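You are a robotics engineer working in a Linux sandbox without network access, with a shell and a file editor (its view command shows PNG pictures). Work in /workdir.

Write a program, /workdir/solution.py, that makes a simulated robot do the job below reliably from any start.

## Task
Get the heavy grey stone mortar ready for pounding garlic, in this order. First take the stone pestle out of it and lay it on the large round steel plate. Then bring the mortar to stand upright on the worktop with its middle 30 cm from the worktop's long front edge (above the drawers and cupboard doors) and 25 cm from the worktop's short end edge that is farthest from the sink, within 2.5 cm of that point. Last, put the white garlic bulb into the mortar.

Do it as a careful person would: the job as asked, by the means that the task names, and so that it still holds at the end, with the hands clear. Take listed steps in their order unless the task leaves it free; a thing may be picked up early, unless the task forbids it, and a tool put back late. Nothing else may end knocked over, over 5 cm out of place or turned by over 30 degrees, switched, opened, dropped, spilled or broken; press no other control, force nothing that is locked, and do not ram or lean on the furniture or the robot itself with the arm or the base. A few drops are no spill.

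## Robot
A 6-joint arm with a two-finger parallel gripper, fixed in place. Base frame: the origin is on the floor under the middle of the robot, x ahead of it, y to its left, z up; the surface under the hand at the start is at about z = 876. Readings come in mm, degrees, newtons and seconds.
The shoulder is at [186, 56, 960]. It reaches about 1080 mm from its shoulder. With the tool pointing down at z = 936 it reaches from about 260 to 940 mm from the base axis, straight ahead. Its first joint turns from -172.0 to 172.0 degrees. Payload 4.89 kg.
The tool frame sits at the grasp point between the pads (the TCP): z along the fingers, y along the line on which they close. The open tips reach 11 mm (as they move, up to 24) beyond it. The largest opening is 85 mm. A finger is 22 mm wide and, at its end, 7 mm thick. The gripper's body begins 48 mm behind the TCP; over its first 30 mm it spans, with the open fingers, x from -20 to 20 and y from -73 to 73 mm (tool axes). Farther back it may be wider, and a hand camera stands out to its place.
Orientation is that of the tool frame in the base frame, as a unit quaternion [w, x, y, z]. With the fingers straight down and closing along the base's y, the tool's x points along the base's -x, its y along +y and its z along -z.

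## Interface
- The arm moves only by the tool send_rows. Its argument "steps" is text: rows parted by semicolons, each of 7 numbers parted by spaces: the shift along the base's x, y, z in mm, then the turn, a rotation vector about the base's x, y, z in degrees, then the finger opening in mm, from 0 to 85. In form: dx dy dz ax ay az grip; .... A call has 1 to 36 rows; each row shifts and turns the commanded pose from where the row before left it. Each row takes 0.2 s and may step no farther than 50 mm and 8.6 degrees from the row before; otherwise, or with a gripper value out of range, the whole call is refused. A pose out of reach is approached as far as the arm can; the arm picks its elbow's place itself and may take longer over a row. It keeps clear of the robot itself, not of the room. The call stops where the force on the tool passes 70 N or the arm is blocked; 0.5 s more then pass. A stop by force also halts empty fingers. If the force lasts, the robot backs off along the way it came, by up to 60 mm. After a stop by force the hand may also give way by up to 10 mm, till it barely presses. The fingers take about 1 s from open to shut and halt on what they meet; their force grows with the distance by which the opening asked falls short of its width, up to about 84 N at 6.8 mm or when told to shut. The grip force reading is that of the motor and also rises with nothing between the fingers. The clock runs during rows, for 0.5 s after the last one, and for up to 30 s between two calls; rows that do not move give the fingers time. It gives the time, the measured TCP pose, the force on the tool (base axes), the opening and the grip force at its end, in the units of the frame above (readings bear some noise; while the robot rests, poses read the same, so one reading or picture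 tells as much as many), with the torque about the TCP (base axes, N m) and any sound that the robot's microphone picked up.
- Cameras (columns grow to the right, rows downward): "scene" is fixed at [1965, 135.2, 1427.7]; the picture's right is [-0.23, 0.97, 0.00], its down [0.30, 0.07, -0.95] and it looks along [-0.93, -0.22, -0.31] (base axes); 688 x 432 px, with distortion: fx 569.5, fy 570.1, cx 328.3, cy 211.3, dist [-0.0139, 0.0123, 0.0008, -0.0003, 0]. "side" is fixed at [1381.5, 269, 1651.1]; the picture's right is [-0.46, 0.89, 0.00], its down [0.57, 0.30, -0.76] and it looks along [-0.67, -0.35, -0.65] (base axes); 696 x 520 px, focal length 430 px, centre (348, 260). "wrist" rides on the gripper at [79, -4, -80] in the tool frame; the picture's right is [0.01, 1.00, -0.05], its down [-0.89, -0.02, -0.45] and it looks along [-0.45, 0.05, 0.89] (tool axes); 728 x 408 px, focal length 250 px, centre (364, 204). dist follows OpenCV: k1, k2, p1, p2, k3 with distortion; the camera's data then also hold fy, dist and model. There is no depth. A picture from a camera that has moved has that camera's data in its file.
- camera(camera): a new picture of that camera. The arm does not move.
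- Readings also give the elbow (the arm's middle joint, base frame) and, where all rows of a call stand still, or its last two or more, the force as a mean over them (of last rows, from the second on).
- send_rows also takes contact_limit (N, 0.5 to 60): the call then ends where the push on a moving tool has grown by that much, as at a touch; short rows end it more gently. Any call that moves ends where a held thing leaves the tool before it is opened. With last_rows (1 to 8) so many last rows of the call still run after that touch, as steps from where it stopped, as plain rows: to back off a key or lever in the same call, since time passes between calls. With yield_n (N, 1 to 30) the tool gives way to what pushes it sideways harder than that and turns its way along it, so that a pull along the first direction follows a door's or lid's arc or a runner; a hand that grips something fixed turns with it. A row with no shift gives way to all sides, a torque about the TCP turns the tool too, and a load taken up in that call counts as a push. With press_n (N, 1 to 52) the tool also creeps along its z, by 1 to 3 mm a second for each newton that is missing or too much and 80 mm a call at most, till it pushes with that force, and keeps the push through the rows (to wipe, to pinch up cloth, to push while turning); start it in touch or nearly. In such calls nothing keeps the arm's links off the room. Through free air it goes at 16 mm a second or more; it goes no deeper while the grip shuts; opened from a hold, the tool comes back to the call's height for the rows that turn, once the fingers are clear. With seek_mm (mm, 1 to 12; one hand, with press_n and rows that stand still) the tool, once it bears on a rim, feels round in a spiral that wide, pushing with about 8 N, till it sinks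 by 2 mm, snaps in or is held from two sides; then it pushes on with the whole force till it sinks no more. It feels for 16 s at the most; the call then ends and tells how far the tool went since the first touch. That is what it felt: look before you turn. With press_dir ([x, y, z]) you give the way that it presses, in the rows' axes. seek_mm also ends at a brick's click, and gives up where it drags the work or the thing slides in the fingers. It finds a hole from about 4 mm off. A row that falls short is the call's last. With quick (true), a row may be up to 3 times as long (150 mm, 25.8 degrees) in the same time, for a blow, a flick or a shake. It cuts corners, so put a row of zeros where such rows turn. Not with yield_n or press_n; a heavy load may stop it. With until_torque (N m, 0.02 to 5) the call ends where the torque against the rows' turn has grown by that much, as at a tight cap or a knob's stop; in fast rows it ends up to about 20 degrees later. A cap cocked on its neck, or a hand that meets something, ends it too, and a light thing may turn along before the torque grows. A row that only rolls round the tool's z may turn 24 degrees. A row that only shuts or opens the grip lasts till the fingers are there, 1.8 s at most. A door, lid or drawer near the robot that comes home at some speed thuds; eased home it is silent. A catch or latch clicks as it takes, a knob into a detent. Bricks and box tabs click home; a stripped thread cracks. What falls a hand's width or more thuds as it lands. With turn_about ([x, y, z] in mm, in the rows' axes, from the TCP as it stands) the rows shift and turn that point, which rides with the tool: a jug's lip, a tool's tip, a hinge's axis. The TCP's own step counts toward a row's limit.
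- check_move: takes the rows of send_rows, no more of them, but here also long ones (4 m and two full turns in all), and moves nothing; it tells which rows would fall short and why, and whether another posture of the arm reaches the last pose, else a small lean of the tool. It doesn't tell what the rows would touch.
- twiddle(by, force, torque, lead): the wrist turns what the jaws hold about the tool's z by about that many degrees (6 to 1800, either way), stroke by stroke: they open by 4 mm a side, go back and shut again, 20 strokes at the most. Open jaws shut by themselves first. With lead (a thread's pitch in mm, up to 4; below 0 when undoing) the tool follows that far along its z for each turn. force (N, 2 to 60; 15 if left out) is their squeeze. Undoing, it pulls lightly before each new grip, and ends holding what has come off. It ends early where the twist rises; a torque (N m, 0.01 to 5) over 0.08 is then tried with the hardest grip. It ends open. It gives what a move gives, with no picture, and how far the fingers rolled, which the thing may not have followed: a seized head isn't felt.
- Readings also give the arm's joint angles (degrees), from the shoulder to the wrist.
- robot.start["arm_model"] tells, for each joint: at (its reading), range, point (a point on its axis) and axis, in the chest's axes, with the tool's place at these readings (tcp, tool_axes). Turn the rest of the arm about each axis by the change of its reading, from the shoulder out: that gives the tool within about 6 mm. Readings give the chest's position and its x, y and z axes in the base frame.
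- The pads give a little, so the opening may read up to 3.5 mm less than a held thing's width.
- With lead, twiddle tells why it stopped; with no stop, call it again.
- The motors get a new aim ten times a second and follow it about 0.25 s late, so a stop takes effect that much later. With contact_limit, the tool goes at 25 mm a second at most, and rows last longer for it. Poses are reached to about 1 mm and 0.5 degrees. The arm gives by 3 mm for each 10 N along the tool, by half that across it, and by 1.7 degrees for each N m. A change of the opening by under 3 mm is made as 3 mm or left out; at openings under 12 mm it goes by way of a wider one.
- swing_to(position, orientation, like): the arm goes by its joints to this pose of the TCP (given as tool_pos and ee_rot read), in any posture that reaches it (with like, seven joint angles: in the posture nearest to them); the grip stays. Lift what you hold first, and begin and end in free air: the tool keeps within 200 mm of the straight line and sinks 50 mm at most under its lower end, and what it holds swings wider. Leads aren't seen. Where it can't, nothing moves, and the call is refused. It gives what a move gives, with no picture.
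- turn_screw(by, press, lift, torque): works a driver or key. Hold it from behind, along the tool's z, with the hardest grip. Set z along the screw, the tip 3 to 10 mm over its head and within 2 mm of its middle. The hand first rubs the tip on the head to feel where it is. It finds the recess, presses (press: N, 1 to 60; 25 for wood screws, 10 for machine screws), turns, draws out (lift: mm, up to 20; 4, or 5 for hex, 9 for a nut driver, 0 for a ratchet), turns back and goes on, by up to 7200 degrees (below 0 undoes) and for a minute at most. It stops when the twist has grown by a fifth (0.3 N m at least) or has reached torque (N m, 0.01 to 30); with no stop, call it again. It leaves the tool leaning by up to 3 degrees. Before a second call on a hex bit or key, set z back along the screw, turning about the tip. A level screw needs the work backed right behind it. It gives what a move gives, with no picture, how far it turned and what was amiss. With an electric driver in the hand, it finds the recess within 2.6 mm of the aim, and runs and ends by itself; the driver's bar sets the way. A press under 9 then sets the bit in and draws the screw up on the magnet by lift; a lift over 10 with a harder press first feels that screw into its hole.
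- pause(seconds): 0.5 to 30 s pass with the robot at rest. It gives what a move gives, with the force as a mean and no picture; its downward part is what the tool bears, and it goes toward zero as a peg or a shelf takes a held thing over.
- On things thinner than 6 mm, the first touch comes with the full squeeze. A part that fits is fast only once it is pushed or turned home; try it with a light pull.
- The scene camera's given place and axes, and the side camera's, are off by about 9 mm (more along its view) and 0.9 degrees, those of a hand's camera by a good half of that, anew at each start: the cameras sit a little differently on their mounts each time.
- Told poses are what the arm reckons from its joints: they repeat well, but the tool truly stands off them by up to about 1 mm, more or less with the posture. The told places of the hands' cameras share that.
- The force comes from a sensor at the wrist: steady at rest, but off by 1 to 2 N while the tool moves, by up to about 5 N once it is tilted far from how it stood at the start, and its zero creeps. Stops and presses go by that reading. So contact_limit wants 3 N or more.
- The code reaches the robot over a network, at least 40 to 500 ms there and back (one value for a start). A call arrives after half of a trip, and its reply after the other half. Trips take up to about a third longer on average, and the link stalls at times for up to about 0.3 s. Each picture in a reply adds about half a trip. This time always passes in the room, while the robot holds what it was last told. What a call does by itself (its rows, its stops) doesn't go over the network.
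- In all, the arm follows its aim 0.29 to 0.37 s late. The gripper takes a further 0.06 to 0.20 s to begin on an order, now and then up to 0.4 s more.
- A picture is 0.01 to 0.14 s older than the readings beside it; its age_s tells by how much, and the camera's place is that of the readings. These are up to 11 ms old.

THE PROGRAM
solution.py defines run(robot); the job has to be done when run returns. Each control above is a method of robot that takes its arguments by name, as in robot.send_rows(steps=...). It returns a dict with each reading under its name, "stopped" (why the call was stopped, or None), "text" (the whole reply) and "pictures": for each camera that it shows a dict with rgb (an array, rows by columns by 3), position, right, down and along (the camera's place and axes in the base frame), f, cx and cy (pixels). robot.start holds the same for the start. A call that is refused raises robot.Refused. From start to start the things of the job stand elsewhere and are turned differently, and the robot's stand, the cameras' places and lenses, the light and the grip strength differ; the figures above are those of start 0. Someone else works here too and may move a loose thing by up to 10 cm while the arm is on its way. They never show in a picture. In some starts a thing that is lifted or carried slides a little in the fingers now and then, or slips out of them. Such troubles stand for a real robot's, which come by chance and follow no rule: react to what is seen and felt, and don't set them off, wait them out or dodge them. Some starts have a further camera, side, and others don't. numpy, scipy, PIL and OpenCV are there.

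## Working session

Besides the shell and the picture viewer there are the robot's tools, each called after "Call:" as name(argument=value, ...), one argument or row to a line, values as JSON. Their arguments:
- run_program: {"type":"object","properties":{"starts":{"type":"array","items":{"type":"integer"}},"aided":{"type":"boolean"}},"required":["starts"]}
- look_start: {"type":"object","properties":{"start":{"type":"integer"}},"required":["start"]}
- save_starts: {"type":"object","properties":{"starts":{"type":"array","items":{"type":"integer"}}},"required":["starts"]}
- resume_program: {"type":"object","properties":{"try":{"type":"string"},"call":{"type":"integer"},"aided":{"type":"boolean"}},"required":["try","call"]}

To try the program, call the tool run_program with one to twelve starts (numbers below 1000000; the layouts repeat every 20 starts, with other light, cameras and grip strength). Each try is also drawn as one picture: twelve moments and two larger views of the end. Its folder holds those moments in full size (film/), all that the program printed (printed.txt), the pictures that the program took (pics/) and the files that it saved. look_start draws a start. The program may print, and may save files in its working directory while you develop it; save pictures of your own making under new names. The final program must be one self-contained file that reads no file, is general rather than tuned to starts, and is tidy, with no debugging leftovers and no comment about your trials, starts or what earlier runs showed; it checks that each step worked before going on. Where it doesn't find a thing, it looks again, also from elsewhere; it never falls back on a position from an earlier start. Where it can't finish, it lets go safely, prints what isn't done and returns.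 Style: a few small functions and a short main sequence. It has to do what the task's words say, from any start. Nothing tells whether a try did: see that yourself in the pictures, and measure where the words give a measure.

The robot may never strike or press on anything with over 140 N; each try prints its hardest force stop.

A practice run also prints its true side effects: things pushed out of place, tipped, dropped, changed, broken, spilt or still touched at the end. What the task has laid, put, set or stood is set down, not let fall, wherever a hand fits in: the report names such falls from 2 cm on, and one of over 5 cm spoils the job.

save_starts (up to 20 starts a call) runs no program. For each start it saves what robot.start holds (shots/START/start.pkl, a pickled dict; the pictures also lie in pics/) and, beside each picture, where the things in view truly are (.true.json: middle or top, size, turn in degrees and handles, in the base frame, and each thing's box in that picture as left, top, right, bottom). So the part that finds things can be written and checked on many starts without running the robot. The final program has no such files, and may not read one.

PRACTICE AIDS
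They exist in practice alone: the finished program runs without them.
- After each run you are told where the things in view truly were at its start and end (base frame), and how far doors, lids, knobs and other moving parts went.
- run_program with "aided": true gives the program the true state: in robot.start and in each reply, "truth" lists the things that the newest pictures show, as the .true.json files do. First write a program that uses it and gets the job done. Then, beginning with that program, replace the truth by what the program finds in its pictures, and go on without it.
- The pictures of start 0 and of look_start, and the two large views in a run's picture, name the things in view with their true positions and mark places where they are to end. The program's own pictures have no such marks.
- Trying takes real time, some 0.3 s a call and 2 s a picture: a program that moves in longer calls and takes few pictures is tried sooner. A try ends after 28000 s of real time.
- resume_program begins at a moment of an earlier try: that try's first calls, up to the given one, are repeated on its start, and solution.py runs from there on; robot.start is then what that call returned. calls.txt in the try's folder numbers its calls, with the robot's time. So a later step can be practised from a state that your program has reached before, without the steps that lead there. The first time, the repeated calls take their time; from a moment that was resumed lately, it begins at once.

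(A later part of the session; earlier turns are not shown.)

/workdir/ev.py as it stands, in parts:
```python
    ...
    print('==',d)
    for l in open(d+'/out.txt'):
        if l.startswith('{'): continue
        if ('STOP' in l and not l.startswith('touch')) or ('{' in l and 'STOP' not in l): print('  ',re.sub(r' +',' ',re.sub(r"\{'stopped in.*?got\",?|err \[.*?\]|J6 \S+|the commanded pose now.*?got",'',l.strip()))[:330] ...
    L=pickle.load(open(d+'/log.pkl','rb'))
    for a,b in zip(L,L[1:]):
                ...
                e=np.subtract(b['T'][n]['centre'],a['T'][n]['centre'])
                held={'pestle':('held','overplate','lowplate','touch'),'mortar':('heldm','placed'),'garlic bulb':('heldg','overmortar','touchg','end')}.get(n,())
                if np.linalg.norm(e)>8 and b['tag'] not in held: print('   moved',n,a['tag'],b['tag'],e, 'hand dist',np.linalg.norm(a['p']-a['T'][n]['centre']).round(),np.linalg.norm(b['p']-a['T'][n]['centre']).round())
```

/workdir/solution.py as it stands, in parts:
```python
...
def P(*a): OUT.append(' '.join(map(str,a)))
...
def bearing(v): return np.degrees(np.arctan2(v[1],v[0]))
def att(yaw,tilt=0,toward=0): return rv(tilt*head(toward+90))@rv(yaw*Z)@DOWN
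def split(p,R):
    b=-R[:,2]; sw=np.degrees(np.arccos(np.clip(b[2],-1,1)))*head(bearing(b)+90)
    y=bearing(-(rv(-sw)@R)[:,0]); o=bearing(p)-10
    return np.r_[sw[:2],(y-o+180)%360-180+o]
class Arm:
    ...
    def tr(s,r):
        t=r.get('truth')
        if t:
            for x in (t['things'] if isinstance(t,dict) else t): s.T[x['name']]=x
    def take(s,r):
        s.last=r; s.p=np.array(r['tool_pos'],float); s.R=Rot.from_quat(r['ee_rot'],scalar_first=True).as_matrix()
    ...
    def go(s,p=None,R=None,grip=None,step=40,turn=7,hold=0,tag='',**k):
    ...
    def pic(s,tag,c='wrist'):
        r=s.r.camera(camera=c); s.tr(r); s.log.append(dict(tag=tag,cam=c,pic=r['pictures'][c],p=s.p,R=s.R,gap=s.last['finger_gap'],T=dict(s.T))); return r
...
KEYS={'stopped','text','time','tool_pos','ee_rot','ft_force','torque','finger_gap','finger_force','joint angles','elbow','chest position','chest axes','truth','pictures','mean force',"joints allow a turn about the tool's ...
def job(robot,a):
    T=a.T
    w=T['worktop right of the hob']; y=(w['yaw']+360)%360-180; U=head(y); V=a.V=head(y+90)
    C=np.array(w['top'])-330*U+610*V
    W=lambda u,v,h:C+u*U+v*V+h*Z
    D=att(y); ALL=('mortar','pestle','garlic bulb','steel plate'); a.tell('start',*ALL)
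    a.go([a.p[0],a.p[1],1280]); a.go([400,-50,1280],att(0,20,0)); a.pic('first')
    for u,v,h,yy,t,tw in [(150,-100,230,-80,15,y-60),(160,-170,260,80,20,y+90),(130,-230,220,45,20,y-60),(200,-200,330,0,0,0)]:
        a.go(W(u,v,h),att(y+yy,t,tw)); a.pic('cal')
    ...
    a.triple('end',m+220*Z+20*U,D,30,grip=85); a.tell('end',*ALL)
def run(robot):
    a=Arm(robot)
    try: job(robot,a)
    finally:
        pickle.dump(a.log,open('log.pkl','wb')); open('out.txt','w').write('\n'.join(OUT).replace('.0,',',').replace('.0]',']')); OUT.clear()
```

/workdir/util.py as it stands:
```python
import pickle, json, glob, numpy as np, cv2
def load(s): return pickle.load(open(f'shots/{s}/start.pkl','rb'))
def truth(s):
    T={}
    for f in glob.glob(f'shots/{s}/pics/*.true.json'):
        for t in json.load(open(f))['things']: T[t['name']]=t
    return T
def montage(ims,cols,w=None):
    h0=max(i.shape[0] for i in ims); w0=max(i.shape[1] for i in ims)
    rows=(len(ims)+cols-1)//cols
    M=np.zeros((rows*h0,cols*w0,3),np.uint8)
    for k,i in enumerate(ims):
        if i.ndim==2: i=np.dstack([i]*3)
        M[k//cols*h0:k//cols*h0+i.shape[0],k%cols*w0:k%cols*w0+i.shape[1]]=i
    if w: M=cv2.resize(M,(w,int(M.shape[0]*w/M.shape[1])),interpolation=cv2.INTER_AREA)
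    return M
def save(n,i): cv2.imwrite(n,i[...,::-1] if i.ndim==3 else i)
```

```bash
cd /workdir; cat > ev2.py <<'E'
import sys,re
from util import *
for d in sys.argv[1:]:
    t=open(d+'/out.txt').read().split('\n')
    i=max(k for k,l in enumerate(t) if l.startswith('prem '))
    o=[]
    for l in t[i+1:]:
        if l.startswith('open'): break
        if "[('mortar'" in l: o.append('tilt'+l.split('],')[1].strip(' )]'))
        elif l.split()[0] in('shut','lift','low','touch'):
            m=re.search(r'F \[(.*?)\] T \[(.*?)\] gap (\S+) (\S+)',l); T=eval(m[2]); o.append(f"{l[:2]} {eval(m[1])[2]} T{np.hypot(*T[:2]):.2f} g{m[3]}/{float(m[4]):.0f}")
    print(d[-2:],' | '.join(o))
    L=pickle.load(open(d+'/log.pkl','rb'))
    print('     ',[(l['tag'][:5],((np.array(l['T'][n]['centre'])-l['p'])@l['R']).round().astype(int).tolist()) for l in L for n,tags in (('pestle',('held','touch')),('mortar',('heldm',)),('garlic bulb',('heldg','touchg'))) if l['tag'] in tags and l['cam']=='wrist'].__repr__().replace("'",'').replace(', ',' '))
E
python ev2.py runs/00[45]_start*
```

```text
t1 tilt0 | sh 1.8 T0.56 g15.1/93 | li -0.8 T0.05 g13.9/93 | tilt0 | li -13.9 T0.75 g13.7/94 | lo 17.9 T0.45 g13.7/94 | tilt0 | to -9.3 T0.48 g13.7/94
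      [(held [29 -2 33]) (held [29 -2 33]) (touch [44 -2 60]) (heldm [1 -52 56]) (heldm [1 -51 66]) (heldg [-1 0 6]) (touch [-2 -1 6])]
t3 tilt0 | sh 0.8 T0.29 g14.0/63 | li -13.2 T0.75 g14.0/63 | tilt0 | li -13.6 T0.69 g14.0/62 | lo -12.7 T0.84 g14.0/62 | tilt0 | to -9.4 T0.69 g14.0/63
      [(held [28 -3 35]) (held [28 -2 34]) (touch [30 -2 35]) (heldm [0 -53 31]) (heldm [0 -53 32]) (heldg [1 -1 6]) (touch [0 0 3])]
10 tilt0 | sh 0.9 T0.06 g16.8/25 | li -13.7 T0.72 g16.8/25 | tilt1 | li -13.8 T0.76 g16.8/25 | lo 0.2 T0.04 g0.0/20 | tilt0 | to 0.8 T0.02 g0.0/20
      [(held [34 -2 26]) (held [34 -1 27]) (touch [34 -1 30]) (heldm [1 -53 32]) (heldm [318 -438 86]) (heldg [0 -1 6]) (touch [1 0 8])]
11 tilt0 | sh 0.3 T0.06 g15.5/30 | li -14.5 T0.73 g15.5/30 | tilt0 | li -14.7 T0.75 g15.5/29 | lo -14 T0.72 g15.5/30 | tilt0 | to -12.1 T0.65 g15.5/30
      [(held [33 -2 29]) (held [32 -2 29]) (touch [32 -1 32]) (heldm [0 -53 31]) (heldm [1 -53 32]) (heldg [0 -1 7]) (touch [1 0 5])]
12 tilt0 | sh -0.1 T0.10 g0.0/77 | li -1 T0.02 g0.0/78 | tilt0 | li -0.3 T0.05 g0.0/77 | lo -0.7 T0.11 g0.0/77 | tilt0 | to -0.7 T0.10 g0.0/76
      [(held [31 -2 31]) (held [31 -2 31]) (touch [31 -2 31]) (heldm [-38 -98 55]) (heldm [366 -512 92]) (heldg [2 0 4]) (touch [2 0 4])]
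13 tilt0 | sh -0.1 T0.36 g16.4/57 | li 1.5 T0.07 g16.4/57 | tilt0 | li -14 T0.82 g16.4/56 | lo 9.3 T0.34 g16.4/57 | tilt0 | to -9.6 T0.58 g16.4/57
      [(held [33 -2 33]) (held [31 -2 37]) (touch [29 -2 42]) (heldm [1 -53 57]) (heldm [0 -52 63]) (heldg [0 1 5]) (touch [-1 0 5])]
14 tilt0 | sh 0.9 T0.06 g16.5/25 | li -14.6 T0.83 g16.5/26 | tilt1 | li -13.6 T0.71 g16.5/26 | lo -12.6 T0.80 g16.5/26 | tilt1 | to -10.3 T0.56 g16.0/26
      [(held [35 -1 29]) (held [35 -2 28]) (touch [34 -1 29]) (heldm [0 -53 32]) (heldm [0 -53 32]) (heldg [1 0 6]) (touch [1 0 6])]
t2 tilt0 | sh 3.5 T0.50 g16.0/69 | li -13.6 T0.79 g16.0/69 | tilt0 | li -14.1 T0.77 g16.0/69 | lo -13.6 T0.73 g16.0/68 | tilt0 | to -11 T0.75 g16.0/69
      [(held [34 -1 28]) (held [34 -2 28]) (touch [34 -2 30]) (heldm [0 -53 32]) (heldm [-1 -54 32]) (heldg [0 1 6]) (touch [0 0 6])]
t4 tilt0 | sh 17 T0.19 g0.0/37 | li 0.1 T0.07 g0.0/34 | tilt0 | li 0.5 T0.16 g0.0/35 | lo 0.8 T0.17 g0.0/35 | tilt0 | to -0.2 T0.13 g0.0/35
      [(held [29 -2 34]) (held [28 -2 34]) (touch [-89 352 -65]) (heldm [-61 -33 82]) (heldm [324 -491 92]) (heldg [0 -1 6]) (touch [1 -1 5])]
t5 tilt0 | sh 1.6 T0.27 g15.6/32 | li -14.1 T0.84 g15.6/32 | tilt0 | li -13.9 T0.83 g15.6/32 | lo -13.3 T0.92 g15.6/32 | tilt0 | to -10.5 T0.78 g15.6/32
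      [(held [35 -2 26]) (held [35 -1 26]) (touch [35 -1 26]) (heldm [0 -53 32]) (heldm [0 -54 32]) (heldg [-1 1 6]) (touch [-1 1 6])]
t6 tilt0 | sh 2.9 T0.68 g15.9/82 | li -13.9 T0.76 g15.9/83 | tilt1 | li -14 T0.75 g15.9/83 | lo -13.7 T0.76 g15.9/83 | tilt1 | to -11.6 T0.68 g15.9/82
      [(held [34 -1 26]) (held [34 -1 26]) (touch [35 -2 25]) (heldm [-1 -53 32]) (heldm [-1 -53 31]) (heldg [0 2 5]) (touch [0 1 6])]
t7 tilt0 | sh 0 T0.15 g16.7/25 | li -13.8 T0.82 g16.4/26 | tilt0 | li -0.7 T0.09 g0.0/6 | lo -0.8 T0.10 g0.0/22 | tilt0 | to 0.2 T0.09 g0.0/21
      [(held [33 -2 29]) (held [33 -2 28]) (touch [33 -1 29]) (heldm [0 -53 32]) (heldm [361 -498 93]) (heldg [0 0 6]) (touch [0 1 6])]
t8 tilt0 | sh 6.4 T0.10 g0.0/32 | li -0.6 T0.04 g0.0/32 | tilt0 | li -0.4 T0.08 g0.0/32 | lo -0.1 T0.02 g0.0/32 | tilt0 | to 0.1 T0.07 g0.0/32
      [(held [32 -3 32]) (held [31 -2 32]) (touch [31 -2 31]) (heldm [-47 -11 88]) (heldm [379 -406 82]) (heldg [0 0 6]) (touch [0 -1 6])]
t9 tilt0 | sh 1 T0.15 g14.4/31 | li -13.5 T0.60 g14.4/31 | tilt1 | li -13.6 T0.65 g14.4/31 | lo -13.2 T0.65 g14.4/31 | tilt1 | to -9.9 T0.56 g14.4/31
      [(held [35 -2 27]) (held [35 -2 26]) (touch [35 -1 27]) (heldm [0 -53 32]) (heldm [-1 -53 32]) (heldg [1 -1 6]) (touch [1 -1 6])]
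```

```bash
cd /workdir; cp solution.py aided.py; grep -n -E '^(in|shut|lift) ' runs/005_start7/out.txt | sed -n 5,8p | cut -c1-40; awk '$2>108 && $2<130' runs/005_start7/calls.txt | tr '\n' ';'
python - <<'E'
s=open('aided.py').read()
head=s[:s.index('def job(')]; tail=s[s.index('def run('):]
open('head.txt','w').write(head); open('tail.txt','w').write(tail)
E
cat head.txt - tail.txt > solution.py <<'E'
def job(robot,a):
    T=a.T
    def st(tag):
        a.tr(a.last); r=a.last
        P('>',tag,r['time'],round(a.p[2]-z0),((np.array(T['mortar']['centre'])-a.p)@a.R).round(),T['mortar']['tilt'],r['ft_force'][2],round(np.hypot(*r['torque'][:2]),2),r['finger_gap'],r['finger_force'])
    for h,top in ((72,110),(65,60),(60,20),(80,12),(86,12),(92,12)):
        a.pic('x'); m=np.array(T['mortar']['centre']); z0=m[2]=m[2]-45
        side=bearing([60,0,0]-m); n=head(side)
        R=att(side-90,5,side); g=m+56*n+h*Z
        a.go(m+56*n+125*Z,R,grip=60); a.go(g,R,contact_limit=8); a.go(grip=0,hold=3); st(f'shut{h}')
        for z in range(12,top+1,12):
            r=a.go(g+z*Z,step=6); st('up')
            if r['finger_gap']<3: break
        a.take(robot.pause(seconds=3)); st('wait')
        a.go(g-3*Z,step=5,contact_limit=8); a.go(grip=55,hold=2); a.go([*a.p[:2],z0+135],step=15)
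E
```

```text
22:in t 119.9 p [ 279.9 -660.9  937.3] e
24:shut t 123.2 p [ 279.9 -660.9  937.4]
25:lift t 125.6 p [ 280.  -660.2  957.1]
27:lift t 128.8 p [ 280.1 -661.2 1050. ]
64 109.5 s send_rows;65 111.2 s send_rows;66 111.6 s camera;67 113.1 s send_rows;68 113.5 s camera;69 114.9 s send_rows;70 115.2 s camera;71 116.8 s send_rows;72 119.9 s send_rows;73 120.3 s camera;74 123.2 s send_rows;75 125.6 s send_rows;76 126.0 s camera;77 128.8 s send_rows;
```

Call:
resume_program(
  try="005_start7",
  call=70,
  aided=true,
)

```text
start 7: the program ran to its end; ended at 254 s after 63 calls; force stops 0; side effects: none; picture: runs/006_start7/film.png
truly, at the start (base frame, mm): pestle middle [331.0, -706.0, 958.0], turned -137.0 degrees; steel plate middle [756.0, -39.0, 876.0], turned -14.0 degrees; mortar middle [298.0, -714.0, 910.0], turned -175.0 degrees; worktop right of the hob top [541.0, -454.0, 865.0], turned 174.0 degrees; garlic bulb middle [416.0, -291.0, 891.0], turned 14.0 degrees
truly, at the end (base frame, mm): pestle middle [758.0, -40.0, 888.0], turned -46.0 degrees; steel plate middle [756.0, -39.0, 876.0], turned -14.0 degrees; mortar middle [282.0, -665.0, 910.0], turned -161.0 degrees; worktop right of the hob top [541.0, -454.0, 865.0], turned 174.0 degrees; garlic bulb middle [416.0, -291.0, 891.0], turned 14.0 degrees; dial middle [413.0, -466.0, 913.0], turned to 0.0 degrees (shut 0.0, open 355.0); kitchen timer middle [413.0, -466.0, 882.0], turned 105.0 degrees; sunflower oil bottle middle [577.0, -747.0, 1001.0], turned -173.0 degrees; steel tumbler middle [576.0, -444.0, 913.0], turned -160.0 degrees; lid middle [577.0, -747.0, 1132.0], turned -173.0 degrees; steel bowl of grated coconut middle [650.0, -598.0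, 891.0], turned -138.0 degrees
truly, parts that move: dial turns from 0 (shut) to 355 (open) degrees: 0 at the start, 0 to 0 on the way, 0 at the end
```

```bash
cd /workdir; d=$(ls -dt runs/*|head -1); echo $d; grep '^>' $d/out.txt | tr -s ' '
```

```text
runs/006_start7
> shut72 123.2 71 [ -0. -54. 31.] 0 1.0 0.12 16.7 25.7
> up 125.5 85 [ 1. -53. 31.] 1 -14.2 0.8 16.7 26.0
> up 126.9 95 [ 0. -53. 32.] 1 -13.9 0.75 16.7 25.3
> up 129.0 107 [ 0. -41. 53.] 20 -13.6 0.67 27.5 26.1
> up 130.7 121 [ 0. -43. 52.] 15 -14.4 0.68 24.5 25.7
> up 132.1 132 [ -0. -43. 53.] 14 -13.6 0.63 24.5 25.6
> up 134.0 145 [ -0. -28. 103.] 1 0.2 0.16 0.0 20.4
> wait 137.9 145 [ -0. -27. 102.] 0 -0.3 0.1 0.0 20.5
> shut65 155.1 65 [ -0. -51. 25.] 0 1.8 0.16 18.4 25.8
> up 156.6 73 [ 1. -51. 29.] 4 -9.8 0.51 17.6 26.0
> up 158.6 92 [ -0. -47. 38.] 14 -13.6 0.72 24.8 22.7
> up 160.1 102 [ -0. -47. 38.] 13 -14.0 0.77 24.5 22.8
> up 161.6 112 [ -1. -47. 37.] 13 -14.3 0.7 24.5 22.5
> up 163.2 126 [ -0. -46. 38.] 13 -14.8 0.75 24.5 22.1
> wait 167.1 125 [ -0. -46. 38.] 13 -14.5 0.66 24.5 22.8
> shut60 183.3 61 [ -0. -51. 21.] 0 1.5 0.33 19.3 25.3
> up 184.8 69 [ -0. -50. 26.] 5 -7.7 0.22 17.6 25.4
> wait 188.6 69 [ -0. -50. 26.] 5 -7.8 0.2 18.0 25.6
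> shut80 202.3 80 [ 0. -53. 40.] 0 -0.6 0.23 14.0 26.0
> up 204.2 92 [ -0. -53. 40.] 1 -14.3 0.78 14.0 26.0
> wait 208.2 92 [ 0. -53. 40.] 0 -13.6 0.84 14.0 25.2
> shut86 223.1 86 [ -0. -53. 46.] 0 0.6 0.14 13.7 25.5
> up 224.6 93 [ 1. -53. 46.] 2 -14.2 0.85 13.7 25.8
> wait 228.4 94 [ 1. -53. 47.] 2 -14.4 0.81 14.0 25.5
> shut92 242.7 92 [ 0. -53. 52.] 0 -0.6 0.21 13.7 26.0
> up 244.2 98 [ -0. -53. 52.] 1 -14.1 0.86 13.7 26.4
> wait 248.0 99 [ -0. -53. 52.] 1 -14.1 0.86 13.7 25.6
```

```bash
cd /workdir; cat head.txt - tail.txt > solution.py <<'E'
def job(robot,a):
    T=a.T
    def st(tag):
        a.tr(a.last); r=a.last
        P('>',tag,r['time'],round(a.p[2]-z0),((np.array(T['mortar']['centre'])-a.p)@a.R).round().astype(int),T['mortar']['tilt'],r['ft_force'][2],r['finger_gap'],'STOP' if r['stopped'] else ''); a.pic(tag)
    for h in (68,68,68):
        a.pic('x'); m=np.array(T['mortar']['centre']); z0=m[2]=m[2]-45
        side=bearing([60,0,0]-m); n=head(side)
        R=att(side-90,5,side); g=m+56*n+h*Z
        a.go(m+56*n+125*Z,R,grip=60); a.go(g,R,contact_limit=8); a.go(grip=0,hold=3); st(f'shut{h}')
        for d in (25*Z,70*Z,130*Z,130*Z+150*n,130*Z+300*n,130*Z+150*n,130*Z,70*Z):
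            r=a.go(g+d,step=15); st('go')
            if r['finger_gap']<3: break
        a.go([*a.p[:2],g[2]-3],step=5,contact_limit=8); a.go(grip=55,hold=2); a.go([*a.p[:2],z0+135],step=15)
E
grep -n camera runs/004_start1/calls.txt | sed -n 29,32p; grep -n camera runs/005_start13/calls.txt | sed -n 30,31p;  grep -n camera runs/005_start7/calls.txt | sed -n 30,31p
```

```text
68:68 96.0 s camera
70:70 97.4 s camera
73:73 101.9 s camera
76:76 107.7 s camera
70:70 113.0 s camera
73:73 118.2 s camera
70:70 115.2 s camera
73:73 120.3 s camera
```

Call:
resume_program(
  try="004_start1",
  call=70,
  aided=true,
)

```text
start 1: the program ran to its end; ended at 213 s after 72 calls; force stops 0; side effects: none; picture: runs/007_start1/film.png
truly, at the start (base frame, mm): pestle middle [493.0, -568.0, 961.0], turned -107.0 degrees; steel plate middle [803.0, 183.0, 879.0], turned 88.0 degrees; mortar middle [468.0, -591.0, 913.0], turned -142.0 degrees; worktop right of the hob top [657.0, -306.0, 868.0], turned -174.0 degrees; garlic bulb middle [615.0, -128.0, 893.0], turned 44.0 degrees
truly, at the end (base frame, mm): pestle middle [826.0, 173.0, 890.0], turned -31.0 degrees; steel plate middle [804.0, 182.0, 879.0], turned 88.0 degrees; mortar middle [442.0, -549.0, 913.0], turned -152.0 degrees; worktop right of the hob top [657.0, -306.0, 868.0], turned -174.0 degrees; garlic bulb middle [615.0, -128.0, 893.0], turned 44.0 degrees; dial middle [500.0, -388.0, 916.0], turned to 0.0 degrees (shut 0.0, open 355.0); kitchen timer middle [500.0, -388.0, 885.0], turned 150.0 degrees; sunflower oil bottle middle [734.0, -529.0, 1004.0], turned -144.0 degrees; steel tumbler middle [682.0, -362.0, 916.0], turned 135.0 degrees; lid middle [734.0, -529.0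, 1135.0], turned -144.0 degrees; steel bowl of grated coconut middle [809.0, -362.0, 894.0], turned -128.0 degrees; steel cup of mustard seeds middle [852.0, -564.0, 886.0], turned -128.0 degrees
truly, parts that move: yellow gas lever turns from 0 (shut) to 90 (open) degrees: 0 at the start, 0 to 0 on the way, 0 at the end; dial turns from 0 (shut) to 355 (open) degrees: 0 at the start, 0 to 0 on the way, 0 at the end
```

Call:
resume_program(
  try="005_start7",
  call=70,
  aided=true,
)

```text
start 7: the program ran to its end; ended at 245 s after 72 calls; force stops 0; side effects: none; picture: runs/008_start7/film.png
truly, at the start (base frame, mm): pestle middle [331.0, -706.0, 958.0], turned -137.0 degrees; steel plate middle [756.0, -39.0, 876.0], turned -14.0 degrees; mortar middle [298.0, -714.0, 910.0], turned -175.0 degrees; worktop right of the hob top [541.0, -454.0, 865.0], turned 174.0 degrees; garlic bulb middle [416.0, -291.0, 891.0], turned 14.0 degrees
truly, at the end (base frame, mm): pestle middle [758.0, -40.0, 888.0], turned -46.0 degrees; steel plate middle [756.0, -39.0, 876.0], turned -14.0 degrees; mortar middle [287.0, -681.0, 910.0], turned 177.0 degrees; worktop right of the hob top [541.0, -454.0, 865.0], turned 174.0 degrees; garlic bulb middle [416.0, -291.0, 891.0], turned 14.0 degrees; dial middle [413.0, -466.0, 913.0], turned to 0.0 degrees (shut 0.0, open 355.0); kitchen timer middle [413.0, -466.0, 882.0], turned 105.0 degrees; sunflower oil bottle middle [577.0, -747.0, 1001.0], turned -173.0 degrees; lid middle [577.0, -747.0, 1132.0], turned -173.0 degrees; steel tumbler middle [576.0, -444.0, 913.0], turned -160.0 degrees; steel bowl of grated coconut middle [650.0, -598.0, 891.0], turned -138.0 degrees
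truly, parts that move: dial turns from 0 (shut) to 355 (open) degrees: 0 at the start, 0 to 0 on the way, 0 at the end
```

Call:
resume_program(
  try="005_start14",
  call=70,
  aided=true,
)

```text
start 14: the program ran to its end; ended at 197 s after 72 calls; force stops 0; side effects: none; picture: runs/009_start14/film.png
truly, at the start (base frame, mm): pestle middle [378.0, -607.0, 964.0], turned -132.0 degrees; steel plate middle [976.0, 29.0, 883.0], turned 84.0 degrees; mortar middle [358.0, -632.0, 917.0], turned -135.0 degrees; worktop right of the hob top [585.0, -456.0, 872.0], turned 176.0 degrees; garlic bulb middle [317.0, -156.0, 897.0], turned -76.0 degrees
truly, at the end (base frame, mm): pestle middle [977.0, 26.0, 895.0], turned -42.0 degrees; steel plate middle [976.0, 29.0, 883.0], turned 84.0 degrees; mortar middle [357.0, -631.0, 917.0], turned -136.0 degrees; worktop right of the hob top [585.0, -456.0, 872.0], turned 176.0 degrees; garlic bulb middle [317.0, -156.0, 897.0], turned -76.0 degrees; dial middle [467.0, -376.0, 920.0], turned to 0.0 degrees (shut 0.0, open 355.0); kitchen timer middle [467.0, -376.0, 889.0], turned 152.0 degrees; sunflower oil bottle middle [585.0, -715.0, 1008.0], turned 138.0 degrees; steel tumbler middle [601.0, -455.0, 920.0], turned 176.0 degrees; lid middle [585.0, -715.0, 1139.0], turned 138.0 degrees; teaspoon middle [651.0, -297.0, 879.0], turned -143.0 degrees; steel bowl of grated coconut middle [735.0, -473.0, 898.0], turned -138.0 degrees
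truly, parts that move: dial turns from 0 (shut) to 355 (open) degrees: 0 at the start, 0 to 0 on the way, 0 at the end; yellow gas lever turns from 0 (shut) to 90 (open) degrees: 0 at the start, 0 to 0 on the way, 0 at the end; top drawer slides from 0 (shut) to 475 (open) mm: 0 at the start, 0 to 0 on the way, 0 at the end; oven temperature dial turns from 0 (shut) to 260 (open) degrees: 0 at the start, 0 to 0 on the way, 0 at the end; front right burner knob turns from 0 (shut) to 180 (open) degrees: 0 at the start, 0 to 0 on the way, 0 at the end; second drawer slides from 0 (shut) to 475 (open) mm: 0 at the start, 0 to 0 on the way, 0 at the end
```

```bash
cd /workdir; for d in $(ls -dt runs/*|head -3); do echo $d; grep '^>' $d/out.txt | tr -s ' ' | sed 's/> go//' | tr '\n' '|'; echo; done
```

```text
runs/009_start14
> shut68 100.7 68 [ 0 -52 28] 0 2.4 17.5 | 102.3 92 [ 1 -52 31] 3 -13.4 17.2 | 104.0 137 [ 0 -52 31] 2 -13.8 17.2 | 105.8 198 [ 0 -52 31] 2 -14.7 17.2 | 108.7 198 [ 0 -51 31] 2 -14.0 17.2 | 111.8 198 [ 0 -53 31] 2 -13.7 17.2 | 114.9 198 [ 0 -52 31] 2 -13.6 17.2 | 117.8 198 [ 0 -52 31] 2 -13.6 17.2 | 119.8 138 [ 0 -51 31] 2 -13.6 17.2 |> shut68 134.9 68 [ 0 -52 28] 0 1.5 17.5 | 136.5 92 [ 0 -51 31] 3 -14.3 17.2 | 138.3 138 [ 0 -52 31] 3 -14.0 17.2 | 140.2 198 [ 0 -51 31] 3 -14.2 17.2 | 143.1 198 [ 0 -51 31] 3 -13.7 17.2 | 146.2 198 [ -1 -52 31] 3 -13.9 17.2 | 149.1 198 [ 1 -52 31] 3 -14.1 17.2 | 152.2 198 [ 0 -52 30] 3 -13.3 17.2 | 153.9 138 [ 0 -51 31] 3 -13.4 17.2 |> shut68 168.2 68 [ -1 -52 28] 0 1.7 17.5 | 169.9 92 [ 0 -52 30] 3 -14.1 17.2 | 171.6 138 [ 0 -52 31] 3 -13.7 17.2 | 173.3 198 [ 0 -52 31] 3 -13.8 17.2 | 176.4 198 [ 0 -52 31] 3 -13.7 17.2 | 179.5 198 [ 0 -52 31] 3 -13.6 17.2 | 182.6 198 [ -1 -52 30] 3 -13.6 17.2 | 186.4 199 [ 0 -52 31]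 3 -12.8 17.2 | 188.3 138 [ 0 -51 31] 3 -13.0 17.2 |
runs/008_start7
> shut68 123.4 68 [ 0 -52 28] 0 1.6 18.0 | 125.9 92 [ 0 -52 30] 3 -14.0 18.0 | 128.5 138 [ 0 -52 30] 2 -14.2 18.0 | 131.1 198 [ 0 -52 30] 2 -13.9 18.0 | 134.9 198 [ 0 -52 30] 2 -13.4 18.0 | 138.7 198 [ 0 -53 30] 2 -14.0 18.0 | 142.5 199 [ 1 -53 30] 2 -14.0 18.0 | 146.4 197 [ 0 -52 31] 2 -13.9 18.0 | 148.8 138 [ 0 -52 31] 2 -14.0 18.0 |> shut68 166.7 68 [ 0 -53 28] 0 0.2 18.0 | 168.9 92 [ 0 -52 31] 3 -14.6 17.6 | 171.4 138 [ 0 -52 31] 2 -13.8 17.6 | 174.0 198 [ 0 -52 30] 2 -13.9 18.0 | 177.6 198 [ 1 -52 31] 2 -13.8 18.0 | 181.6 199 [ 1 -53 30] 2 -13.9 18.0 | 185.2 197 [ 0 -52 31] 2 -14.3 18.0 | 189.1 198 [ 1 -52 31] 2 -14.3 18.0 | 191.6 138 [ 0 -52 30] 2 -14.3 18.0 |> shut68 209.5 68 [ -1 -53 28] 0 1.8 18.0 | 211.8 92 [ 0 -52 30] 3 -13.6 17.6 | 214.1 138 [ 0 -53 30] 2 -14.0 17.6 | 216.7 198 [ 0 -52 32] 3 -14.6 17.6 | 220.6 198 [ 0 -53 32] 3 -14.2 17.6 | 224.4 198 [ -1 -53 32] 3 -13.8 17.6 | 228.2 199 [ -1 -53 31] 3 -14.1 17.6 | 232.1 197 [ -1 -53 32] 3 -14.3 17.6 | 235.5 139 [ -1 -52 31] 3 -14.2 17.3 |
runs/007_start1
> shut68 105.1 68 [ 0 -52 29] 0 2.4 16.3 | 107.1 90 [ -2 -52 37] 4 -14.6 15.6 | 109.1 140 [ -1 -53 42] 1 -13.6 13.7 | 111.1 198 [ 0 -53 43] 1 -14.3 13.7 | 114.4 198 [ 0 -53 42] 1 -13.7 13.7 | 117.8 197 [ 0 -53 42] 1 -13.9 13.7 | 121.2 199 [ 0 -53 43] 1 -13.4 13.7 | 124.5 198 [ 0 -53 45] 1 -13.1 13.7 | 126.4 138 [ 0 -53 44] 1 -13.4 13.7 |> shut68 142.3 69 [ 0 -52 29] 0 2.5 15.1 | 143.9 91 [ 0 -52 30] 3 -13.3 15.1 | 145.9 139 [ 0 -52 31] 2 -14.2 15.1 | 147.8 197 [ 0 -53 32] 0 -13.6 13.7 | 152.1 200 [ 0 -53 32] 0 -12.8 13.7 | 155.4 198 [ 0 -53 32] 0 -13.6 13.7 | 158.8 198 [ 0 -54 32] 0 -14.1 13.7 | 162.1 197 [ 0 -53 33] 0 -14.0 13.7 | 164.1 138 [ 0 -53 33] 0 -13.1 13.7 |> shut68 181.3 69 [ 0 -52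 29] 0 1.8 15.6 | 183.6 93 [ -1 -52 30] 2 -13.2 15.1 | 185.6 139 [ -3 -29 84] 25 -10.3 16.3 | 187.6 197 [ -3 -33 83] 21 -14.6 15.6 | 191.0 198 [ -2 -33 83] 20 -13.7 15.1 | 194.4 198 [ -2 -33 83] 20 -14.3 15.1 | 198.7 199 [ -2 -33 83] 20 -12.7 15.1 | 201.9 197 [ -6 -33 86] 21 -13.3 13.2 | 204.1 139 [-10 -22 96] 0 0.5 0.0 STOP|
```

```bash
cd /workdir; cat head.txt - tail.txt > solution.py <<'E'
def job(robot,a):
    T=a.T
    def st():
        a.tr(a.last); r=a.last
        return f"{((np.array(T['mortar']['centre'])-a.p)@a.R)[2]:.0f}/{T['mortar']['tilt']}/{r['finger_gap']:.0f}"
    a.pic('x'); m0=np.array(T['mortar']['centre']); z0=m0[2]=m0[2]-45; m0[1]+=30
    for h,t in [(72,5),(68,5),(64,10),(60,18),(56,25),(68,-5)]*3:
        a.pic('x'); m=np.array(T['mortar']['centre']); m[2]=z0
        if T['mortar']['tilt']>5: P('> tipped'); return
        side=100; n=head(side)
        R=att(side-90,t,side); g=m+(56 if t<15 else 58)*n+h*Z
        a.go([*(g-55*R[:,2])[:2],z0+135],R,grip=55); a.go(g-30*R[:,2]); a.go(g,R,contact_limit=8); a.go(grip=0,hold=2); o=[st()]
        g=g+m0-m
        for d in (a.p-g+25*Z,70*Z,70*Z+40*n,70*Z,70*Z+40*n,70*Z,70*Z+40*n,70*Z):
            r=a.go(g+d,step=15); o.append(st())
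            if r['finger_gap']<3: break
        P('>',h,t,*[x for i,x in enumerate(o) if i<2 or i==len(o)-1 or abs(int(x.split('/')[0])-int(o[i-1].split('/')[0]))>2])
        a.go([*a.p[:2],g[2]-8],step=5,contact_limit=8); a.go(grip=55,hold=2); a.go(a.p-40*R[:,2],step=15); a.go([*a.p[:2],z0+135],step=15)
E
```

```text
(no output)
```

Call:
resume_program(
  try="004_start1",
  call=70,
  aided=true,
)

```text
start 1: the program ran to its end; ended at 587 s after 289 calls; force stops 0; side effects: none; picture: runs/010_start1/film.png
truly, at the start (base frame, mm): pestle middle [493.0, -568.0, 961.0], turned -107.0 degrees; steel plate middle [803.0, 183.0, 879.0], turned 88.0 degrees; mortar middle [468.0, -591.0, 913.0], turned -142.0 degrees; worktop right of the hob top [657.0, -306.0, 868.0], turned -174.0 degrees; garlic bulb middle [615.0, -128.0, 893.0], turned 44.0 degrees
truly, at the end (base frame, mm): pestle middle [826.0, 173.0, 890.0], turned -31.0 degrees; steel plate middle [804.0, 182.0, 879.0], turned 88.0 degrees; mortar middle [467.0, -558.0, 913.0], turned -143.0 degrees; worktop right of the hob top [657.0, -306.0, 868.0], turned -174.0 degrees; garlic bulb middle [615.0, -128.0, 893.0], turned 44.0 degrees; dial middle [500.0, -388.0, 916.0], turned to 0.0 degrees (shut 0.0, open 355.0); kitchen timer middle [500.0, -388.0, 885.0], turned 150.0 degrees; sunflower oil bottle middle [734.0, -529.0, 1004.0], turned -144.0 degrees; steel tumbler middle [682.0, -362.0, 916.0], turned 135.0 degrees; lid middle [734.0, -529.0, 1135.0], turned -144.0 degrees; steel bowl of grated coconut middle [809.0, -362.0, 894.0], turned -128.0 degrees; steel cup of mustard seeds middle [852.0, -564.0, 886.0], turned -128.0 degrees
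truly, parts that move: dial turns from 0 (shut) to 355 (open) degrees: 0 at the start, 0 to 0 on the way, 0 at the end
```

Call:
resume_program(
  try="005_start7",
  call=70,
  aided=true,
)

```text
start 7: the program ran to its end; ended at 663 s after 295 calls; force stops 0; side effects: none; picture: runs/011_start7/film.png
truly, at the start (base frame, mm): pestle middle [331.0, -706.0, 958.0], turned -137.0 degrees; steel plate middle [756.0, -39.0, 876.0], turned -14.0 degrees; mortar middle [298.0, -714.0, 910.0], turned -175.0 degrees; worktop right of the hob top [541.0, -454.0, 865.0], turned 174.0 degrees; garlic bulb middle [416.0, -291.0, 891.0], turned 14.0 degrees
truly, at the end (base frame, mm): pestle middle [758.0, -40.0, 888.0], turned -46.0 degrees; steel plate middle [756.0, -39.0, 876.0], turned -14.0 degrees; mortar middle [298.0, -684.0, 910.0], turned -174.0 degrees; worktop right of the hob top [541.0, -454.0, 865.0], turned 174.0 degrees; garlic bulb middle [416.0, -291.0, 891.0], turned 14.0 degrees; dial middle [413.0, -466.0, 913.0], turned to 0.0 degrees (shut 0.0, open 355.0); kitchen timer middle [413.0, -466.0, 882.0], turned 105.0 degrees; sunflower oil bottle middle [577.0, -747.0, 1001.0], turned -173.0 degrees; lid middle [577.0, -747.0, 1132.0], turned -173.0 degrees; steel tumbler middle [576.0, -444.0, 913.0], turned -160.0 degrees; steel bowl of grated coconut middle [650.0, -598.0, 891.0], turned -138.0 degrees
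truly, parts that move: dial turns from 0 (shut) to 355 (open) degrees: 0 at the start, 0 to 0 on the way, 0 at the end
```

Call:
resume_program(
  try="005_start13",
  call=70,
  aided=true,
)

```text
start 13: the program ran to its end; ended at 678 s after 307 calls; force stops 0; side effects: none; picture: runs/012_start13/film.png
truly, at the start (base frame, mm): pestle middle [427.0, -574.0, 960.0], turned -111.0 degrees; steel plate middle [830.0, 160.0, 878.0], turned -11.0 degrees; mortar middle [414.0, -607.0, 911.0], turned -137.0 degrees; worktop right of the hob top [655.0, -337.0, 866.0], turned -175.0 degrees; garlic bulb middle [353.0, -81.0, 892.0], turned 68.0 degrees
truly, at the end (base frame, mm): pestle middle [836.0, 159.0, 889.0], turned -33.0 degrees; steel plate middle [830.0, 160.0, 878.0], turned -11.0 degrees; mortar middle [415.0, -578.0, 911.0], turned -145.0 degrees; worktop right of the hob top [655.0, -337.0, 866.0], turned -175.0 degrees; garlic bulb middle [353.0, -81.0, 892.0], turned 68.0 degrees; dial middle [501.0, -423.0, 914.0], turned to 0.0 degrees (shut 0.0, open 355.0); kitchen timer middle [501.0, -423.0, 883.0], turned -172.0 degrees; steel tumbler middle [624.0, -369.0, 914.0], turned -124.0 degrees; sunflower oil bottle middle [677.0, -608.0, 1003.0], turned -160.0 degrees; lid middle [677.0, -608.0, 1134.0], turned -160.0 degrees
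truly, parts that move: dial turns from 0 (shut) to 355 (open) degrees: 0 at the start, 0 to 0 on the way, 0 at the end
```

```bash
cd /workdir; for d in $(ls -dt runs/*|head -3); do echo $d; grep '^>' $d/out.txt | tr -s ' '; done
```

```text
runs/012_start13
> 72 5 32/0/16 49/12/22 42/0/16 42/1/16
> 68 5 28/0/17 31/3/17 31/2/15
> 64 10 28/0/17 28/1/17 32/4/14 32/4/14
> 60 18 31/0/22 30/2/21 27/8/17 27/8/17
> 56 25 34/0/28 33/0/28 32/6/23
> 68 -5 25/3/17 30/12/15 31/11/15
> 72 5 32/0/14 32/1/14 32/0/14
> 68 5 29/0/16 31/3/15 31/2/15
> 64 10 28/0/17 28/0/17 28/1/17
> 60 18 32/1/22 30/2/21 30/3/21
> 56 25 36/0/28 35/0/28 35/1/27
> 68 -5 25/3/18 31/12/15 31/11/15
> 72 5 32/0/15 32/1/15 33/0/15
> 68 5 28/0/17 31/3/16 31/2/16
> 64 10 28/0/18 28/1/18 28/1/18
> 60 18 32/0/22 27/7/17 29/9/16
> 56 25 35/0/28 35/1/27 33/5/24
> 68 -5 25/3/18 31/12/15 34/10/14 33/10/14
runs/011_start7
> 72 5 32/0/16 32/0/16 32/0/16
> 68 5 28/0/17 31/3/17 31/2/17
> 64 10 28/0/18 29/1/18 29/0/18
> 60 18 30/0/24 31/0/24 30/0/24
> 56 25 33/0/29 34/3/30 109/5/0
> 68 -5 21/1/24 31/12/17 31/11/17
> 72 5 32/0/16 32/1/16 33/0/16
> 68 5 28/0/18 30/3/18 32/2/18
> 64 10 28/0/19 28/0/19 30/1/18
> 60 18 30/0/24 38/9/28 41/7/28
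> 56 25 33/0/28 35/2/29 39/2/28 40/2/28
> 68 -5 21/1/22 31/12/16 31/11/16
> 72 5 32/0/14 32/1/14 103/0/0
> 68 5 28/0/18 35/6/18 64/5/16 69/11/18 70/11/18
> 64 10 28/0/18 29/1/18 97/5/0
> 60 18 31/0/24 38/8/28 38/6/28
> 56 25 33/0/28 34/2/29 34/1/29
> 68 -5 21/1/22 31/12/16 31/11/16
runs/010_start1
> 72 5 32/0/15 52/7/16 104/0/0
> 68 5 29/0/15 31/3/15 30/2/15
> 64 10 28/0/17 28/0/17 28/1/17
> 60 18 28/8/17 28/8/17 27/8/17
> 56 25 28/14/17 27/15/17 97/1/0
> 68 -5 29/4/15 31/11/14 32/10/14
> 72 5 32/0/14 32/1/14 32/0/14
> 68 5 29/0/16 31/2/16 30/2/15
> 64 10 27/0/17 28/1/17 28/0/17
> 60 18 28/7/17 28/8/17 28/8/17
> 56 25 35/1/27 28/15/16 31/18/15
> 68 -5 30/4/15 31/11/14 31/10/14
> 72 5 32/0/15 32/1/15 32/0/15
> 68 5 29/0/16 33/1/14 39/0/14
> 64 10 28/0/16 31/2/15 31/3/15
> 60 18 27/8/17 28/8/17 27/8/17
> 56 25 28/14/17 27/14/17 110/1/0
> 68 -5 29/4/15 31/12/14 34/10/14
```

```bash
cd /workdir; python - <<'E'
s=open('solution.py').read()
s=s.replace("for h,t in [(72,5),(68,5),(64,10),(60,18),(56,25),(68,-5)]*3:","for h,t in [(68,5),(64,10),(60,18),(60,10),(64,3),(68,-5)]*14:")
s=s.replace("        a.pic('x'); m=np","        a.tr(a.last); m=np")
open('solution.py','w').write(s)
E
cat > agg.py <<'E'
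import sys,collections
R=collections.defaultdict(list)
for d in sys.argv[1:]:
    for l in open(d+'/out.txt'):
        w=l.split()
        if w[0]!='>': continue
        if len(w)<4: print(d,l); continue
        z=[int(x.split('/')[0]) for x in w[3:]]
        R[w[1],w[2]].append((d.split('start')[1],max(z)-z[0]))
for k,v in R.items(): print(k,len(v),' '.join(f'{s}:{z}' for s,z in v if z>6))
E
```

```text
(no output)
```

Call:
resume_program(
  try="004_start1",
  call=70,
  aided=true,
)

```text
start 1: the program ran to its end; ended at 2314 s after 1265 calls; force stops 2, the hardest at 76 N; side effects: timer was pushed out of place; picture: runs/013_start1/film.png
truly, at the start (base frame, mm): pestle middle [493.0, -568.0, 961.0], turned -107.0 degrees; steel plate middle [803.0, 183.0, 879.0], turned 88.0 degrees; mortar middle [468.0, -591.0, 913.0], turned -142.0 degrees; worktop right of the hob top [657.0, -306.0, 868.0], turned -174.0 degrees; garlic bulb middle [615.0, -128.0, 893.0], turned 44.0 degrees
truly, at the end (base frame, mm): pestle middle [826.0, 173.0, 890.0], turned -31.0 degrees; steel plate middle [804.0, 182.0, 879.0], turned 88.0 degrees; mortar middle [461.0, -514.0, 913.0], turned -68.0 degrees; worktop right of the hob top [657.0, -306.0, 868.0], turned -174.0 degrees; garlic bulb middle [615.0, -128.0, 893.0], turned 44.0 degrees; dial middle [556.0, -306.0, 916.0], turned to 0.0 degrees (shut 0.0, open 355.0); kitchen timer middle [556.0, -306.0, 885.0], turned 167.0 degrees; sunflower oil bottle middle [734.0, -529.0, 1004.0], turned -144.0 degrees; steel tumbler middle [682.0, -362.0, 916.0], turned 135.0 degrees; lid middle [734.0, -529.0, 1135.0], turned -144.0 degrees; steel bowl of grated coconut middle [809.0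, -362.0, 894.0], turned -128.0 degrees; steel cup of mustard seeds middle [852.0, -564.0, 886.0], turned -128.0 degrees
truly, parts that move: dial turns from 0 (shut) to 355 (open) degrees: 0 at the start, 0 to 0 on the way, 0 at the end
```

Call:
resume_program(
  try="005_start7",
  call=70,
  aided=true,
)

```text
start 7: the program ran to its end; ended at 2692 s after 1326 calls; force stops 0; side effects: none; picture: runs/014_start7/film.png
truly, at the start (base frame, mm): pestle middle [331.0, -706.0, 958.0], turned -137.0 degrees; steel plate middle [756.0, -39.0, 876.0], turned -14.0 degrees; mortar middle [298.0, -714.0, 910.0], turned -175.0 degrees; worktop right of the hob top [541.0, -454.0, 865.0], turned 174.0 degrees; garlic bulb middle [416.0, -291.0, 891.0], turned 14.0 degrees
truly, at the end (base frame, mm): pestle middle [758.0, -40.0, 888.0], turned -46.0 degrees; steel plate middle [756.0, -39.0, 876.0], turned -14.0 degrees; mortar middle [298.0, -683.0, 910.0], turned -178.0 degrees; worktop right of the hob top [541.0, -454.0, 865.0], turned 174.0 degrees; garlic bulb middle [416.0, -291.0, 891.0], turned 14.0 degrees; dial middle [413.0, -466.0, 913.0], turned to 0.0 degrees (shut 0.0, open 355.0); kitchen timer middle [413.0, -466.0, 882.0], turned 105.0 degrees; sunflower oil bottle middle [577.0, -747.0, 1001.0], turned -173.0 degrees; lid middle [577.0, -747.0, 1132.0], turned -173.0 degrees; steel tumbler middle [576.0, -444.0, 913.0], turned -160.0 degrees; steel bowl of grated coconut middle [650.0, -598.0, 891.0], turned -138.0 degrees
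truly, parts that move: dial turns from 0 (shut) to 355 (open) degrees: 0 at the start, 0 to 0 on the way, 0 at the end
```

Call:
resume_program(
  try="005_start13",
  call=70,
  aided=true,
)

```text
start 13: the program ran to its end; ended at 2659 s after 1322 calls; force stops 0; side effects: none; picture: runs/015_start13/film.png
truly, at the start (base frame, mm): pestle middle [427.0, -574.0, 960.0], turned -111.0 degrees; steel plate middle [830.0, 160.0, 878.0], turned -11.0 degrees; mortar middle [414.0, -607.0, 911.0], turned -137.0 degrees; worktop right of the hob top [655.0, -337.0, 866.0], turned -175.0 degrees; garlic bulb middle [353.0, -81.0, 892.0], turned 68.0 degrees
truly, at the end (base frame, mm): pestle middle [836.0, 159.0, 889.0], turned -33.0 degrees; steel plate middle [830.0, 160.0, 878.0], turned -11.0 degrees; mortar middle [413.0, -576.0, 911.0], turned -171.0 degrees; worktop right of the hob top [655.0, -337.0, 866.0], turned -175.0 degrees; garlic bulb middle [353.0, -81.0, 892.0], turned 68.0 degrees; dial middle [501.0, -423.0, 914.0], turned to 0.0 degrees (shut 0.0, open 355.0); kitchen timer middle [501.0, -423.0, 883.0], turned -172.0 degrees; steel tumbler middle [624.0, -369.0, 914.0], turned -124.0 degrees; sunflower oil bottle middle [677.0, -608.0, 1003.0], turned -160.0 degrees; lid middle [677.0, -608.0, 1134.0], turned -160.0 degrees
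truly, parts that move: dial turns from 0 (shut) to 355 (open) degrees: 0 at the start, 0 to 0 on the way, 0 at the end
```

```bash
cd /workdir; python agg.py $(ls -dt runs/*|head -3)
```

```text
('68', '5') 42 13:12 13:13 13:32 13:71 13:14 13:68 13:8 7:15 7:11 7:12 7:72 1:69 1:67 1:70 1:63
('64', '10') 42 13:10 13:57 13:70 7:15 7:15 7:12 1:56 1:68 1:73 1:74
('60', '18') 42 13:22 13:14 13:18 7:7 7:8 7:32 7:7 7:8 7:61 7:7 7:14 1:84 1:12 1:86 1:79 1:72 1:76 1:78
('60', '10') 42 13:12 7:72 7:15 7:19 1:67
('64', '3') 42 13:7 13:8 13:27 13:11 13:17 13:7 13:7 13:8 13:8 7:9 7:12 7:42 7:7 7:9 7:7 7:8 7:9 7:8 7:7 1:32 1:69 1:69 1:7 1:7 1:8 1:68
('68', '-5') 42 13:8 13:10 13:9 13:7 13:68 13:7 7:12 7:17 7:11 7:11 7:67 7:16 7:11 7:10 7:11 7:21 7:11 7:11 7:69 7:10 1:61 1:63 1:59 1:55 1:45 1:7 1:67
```

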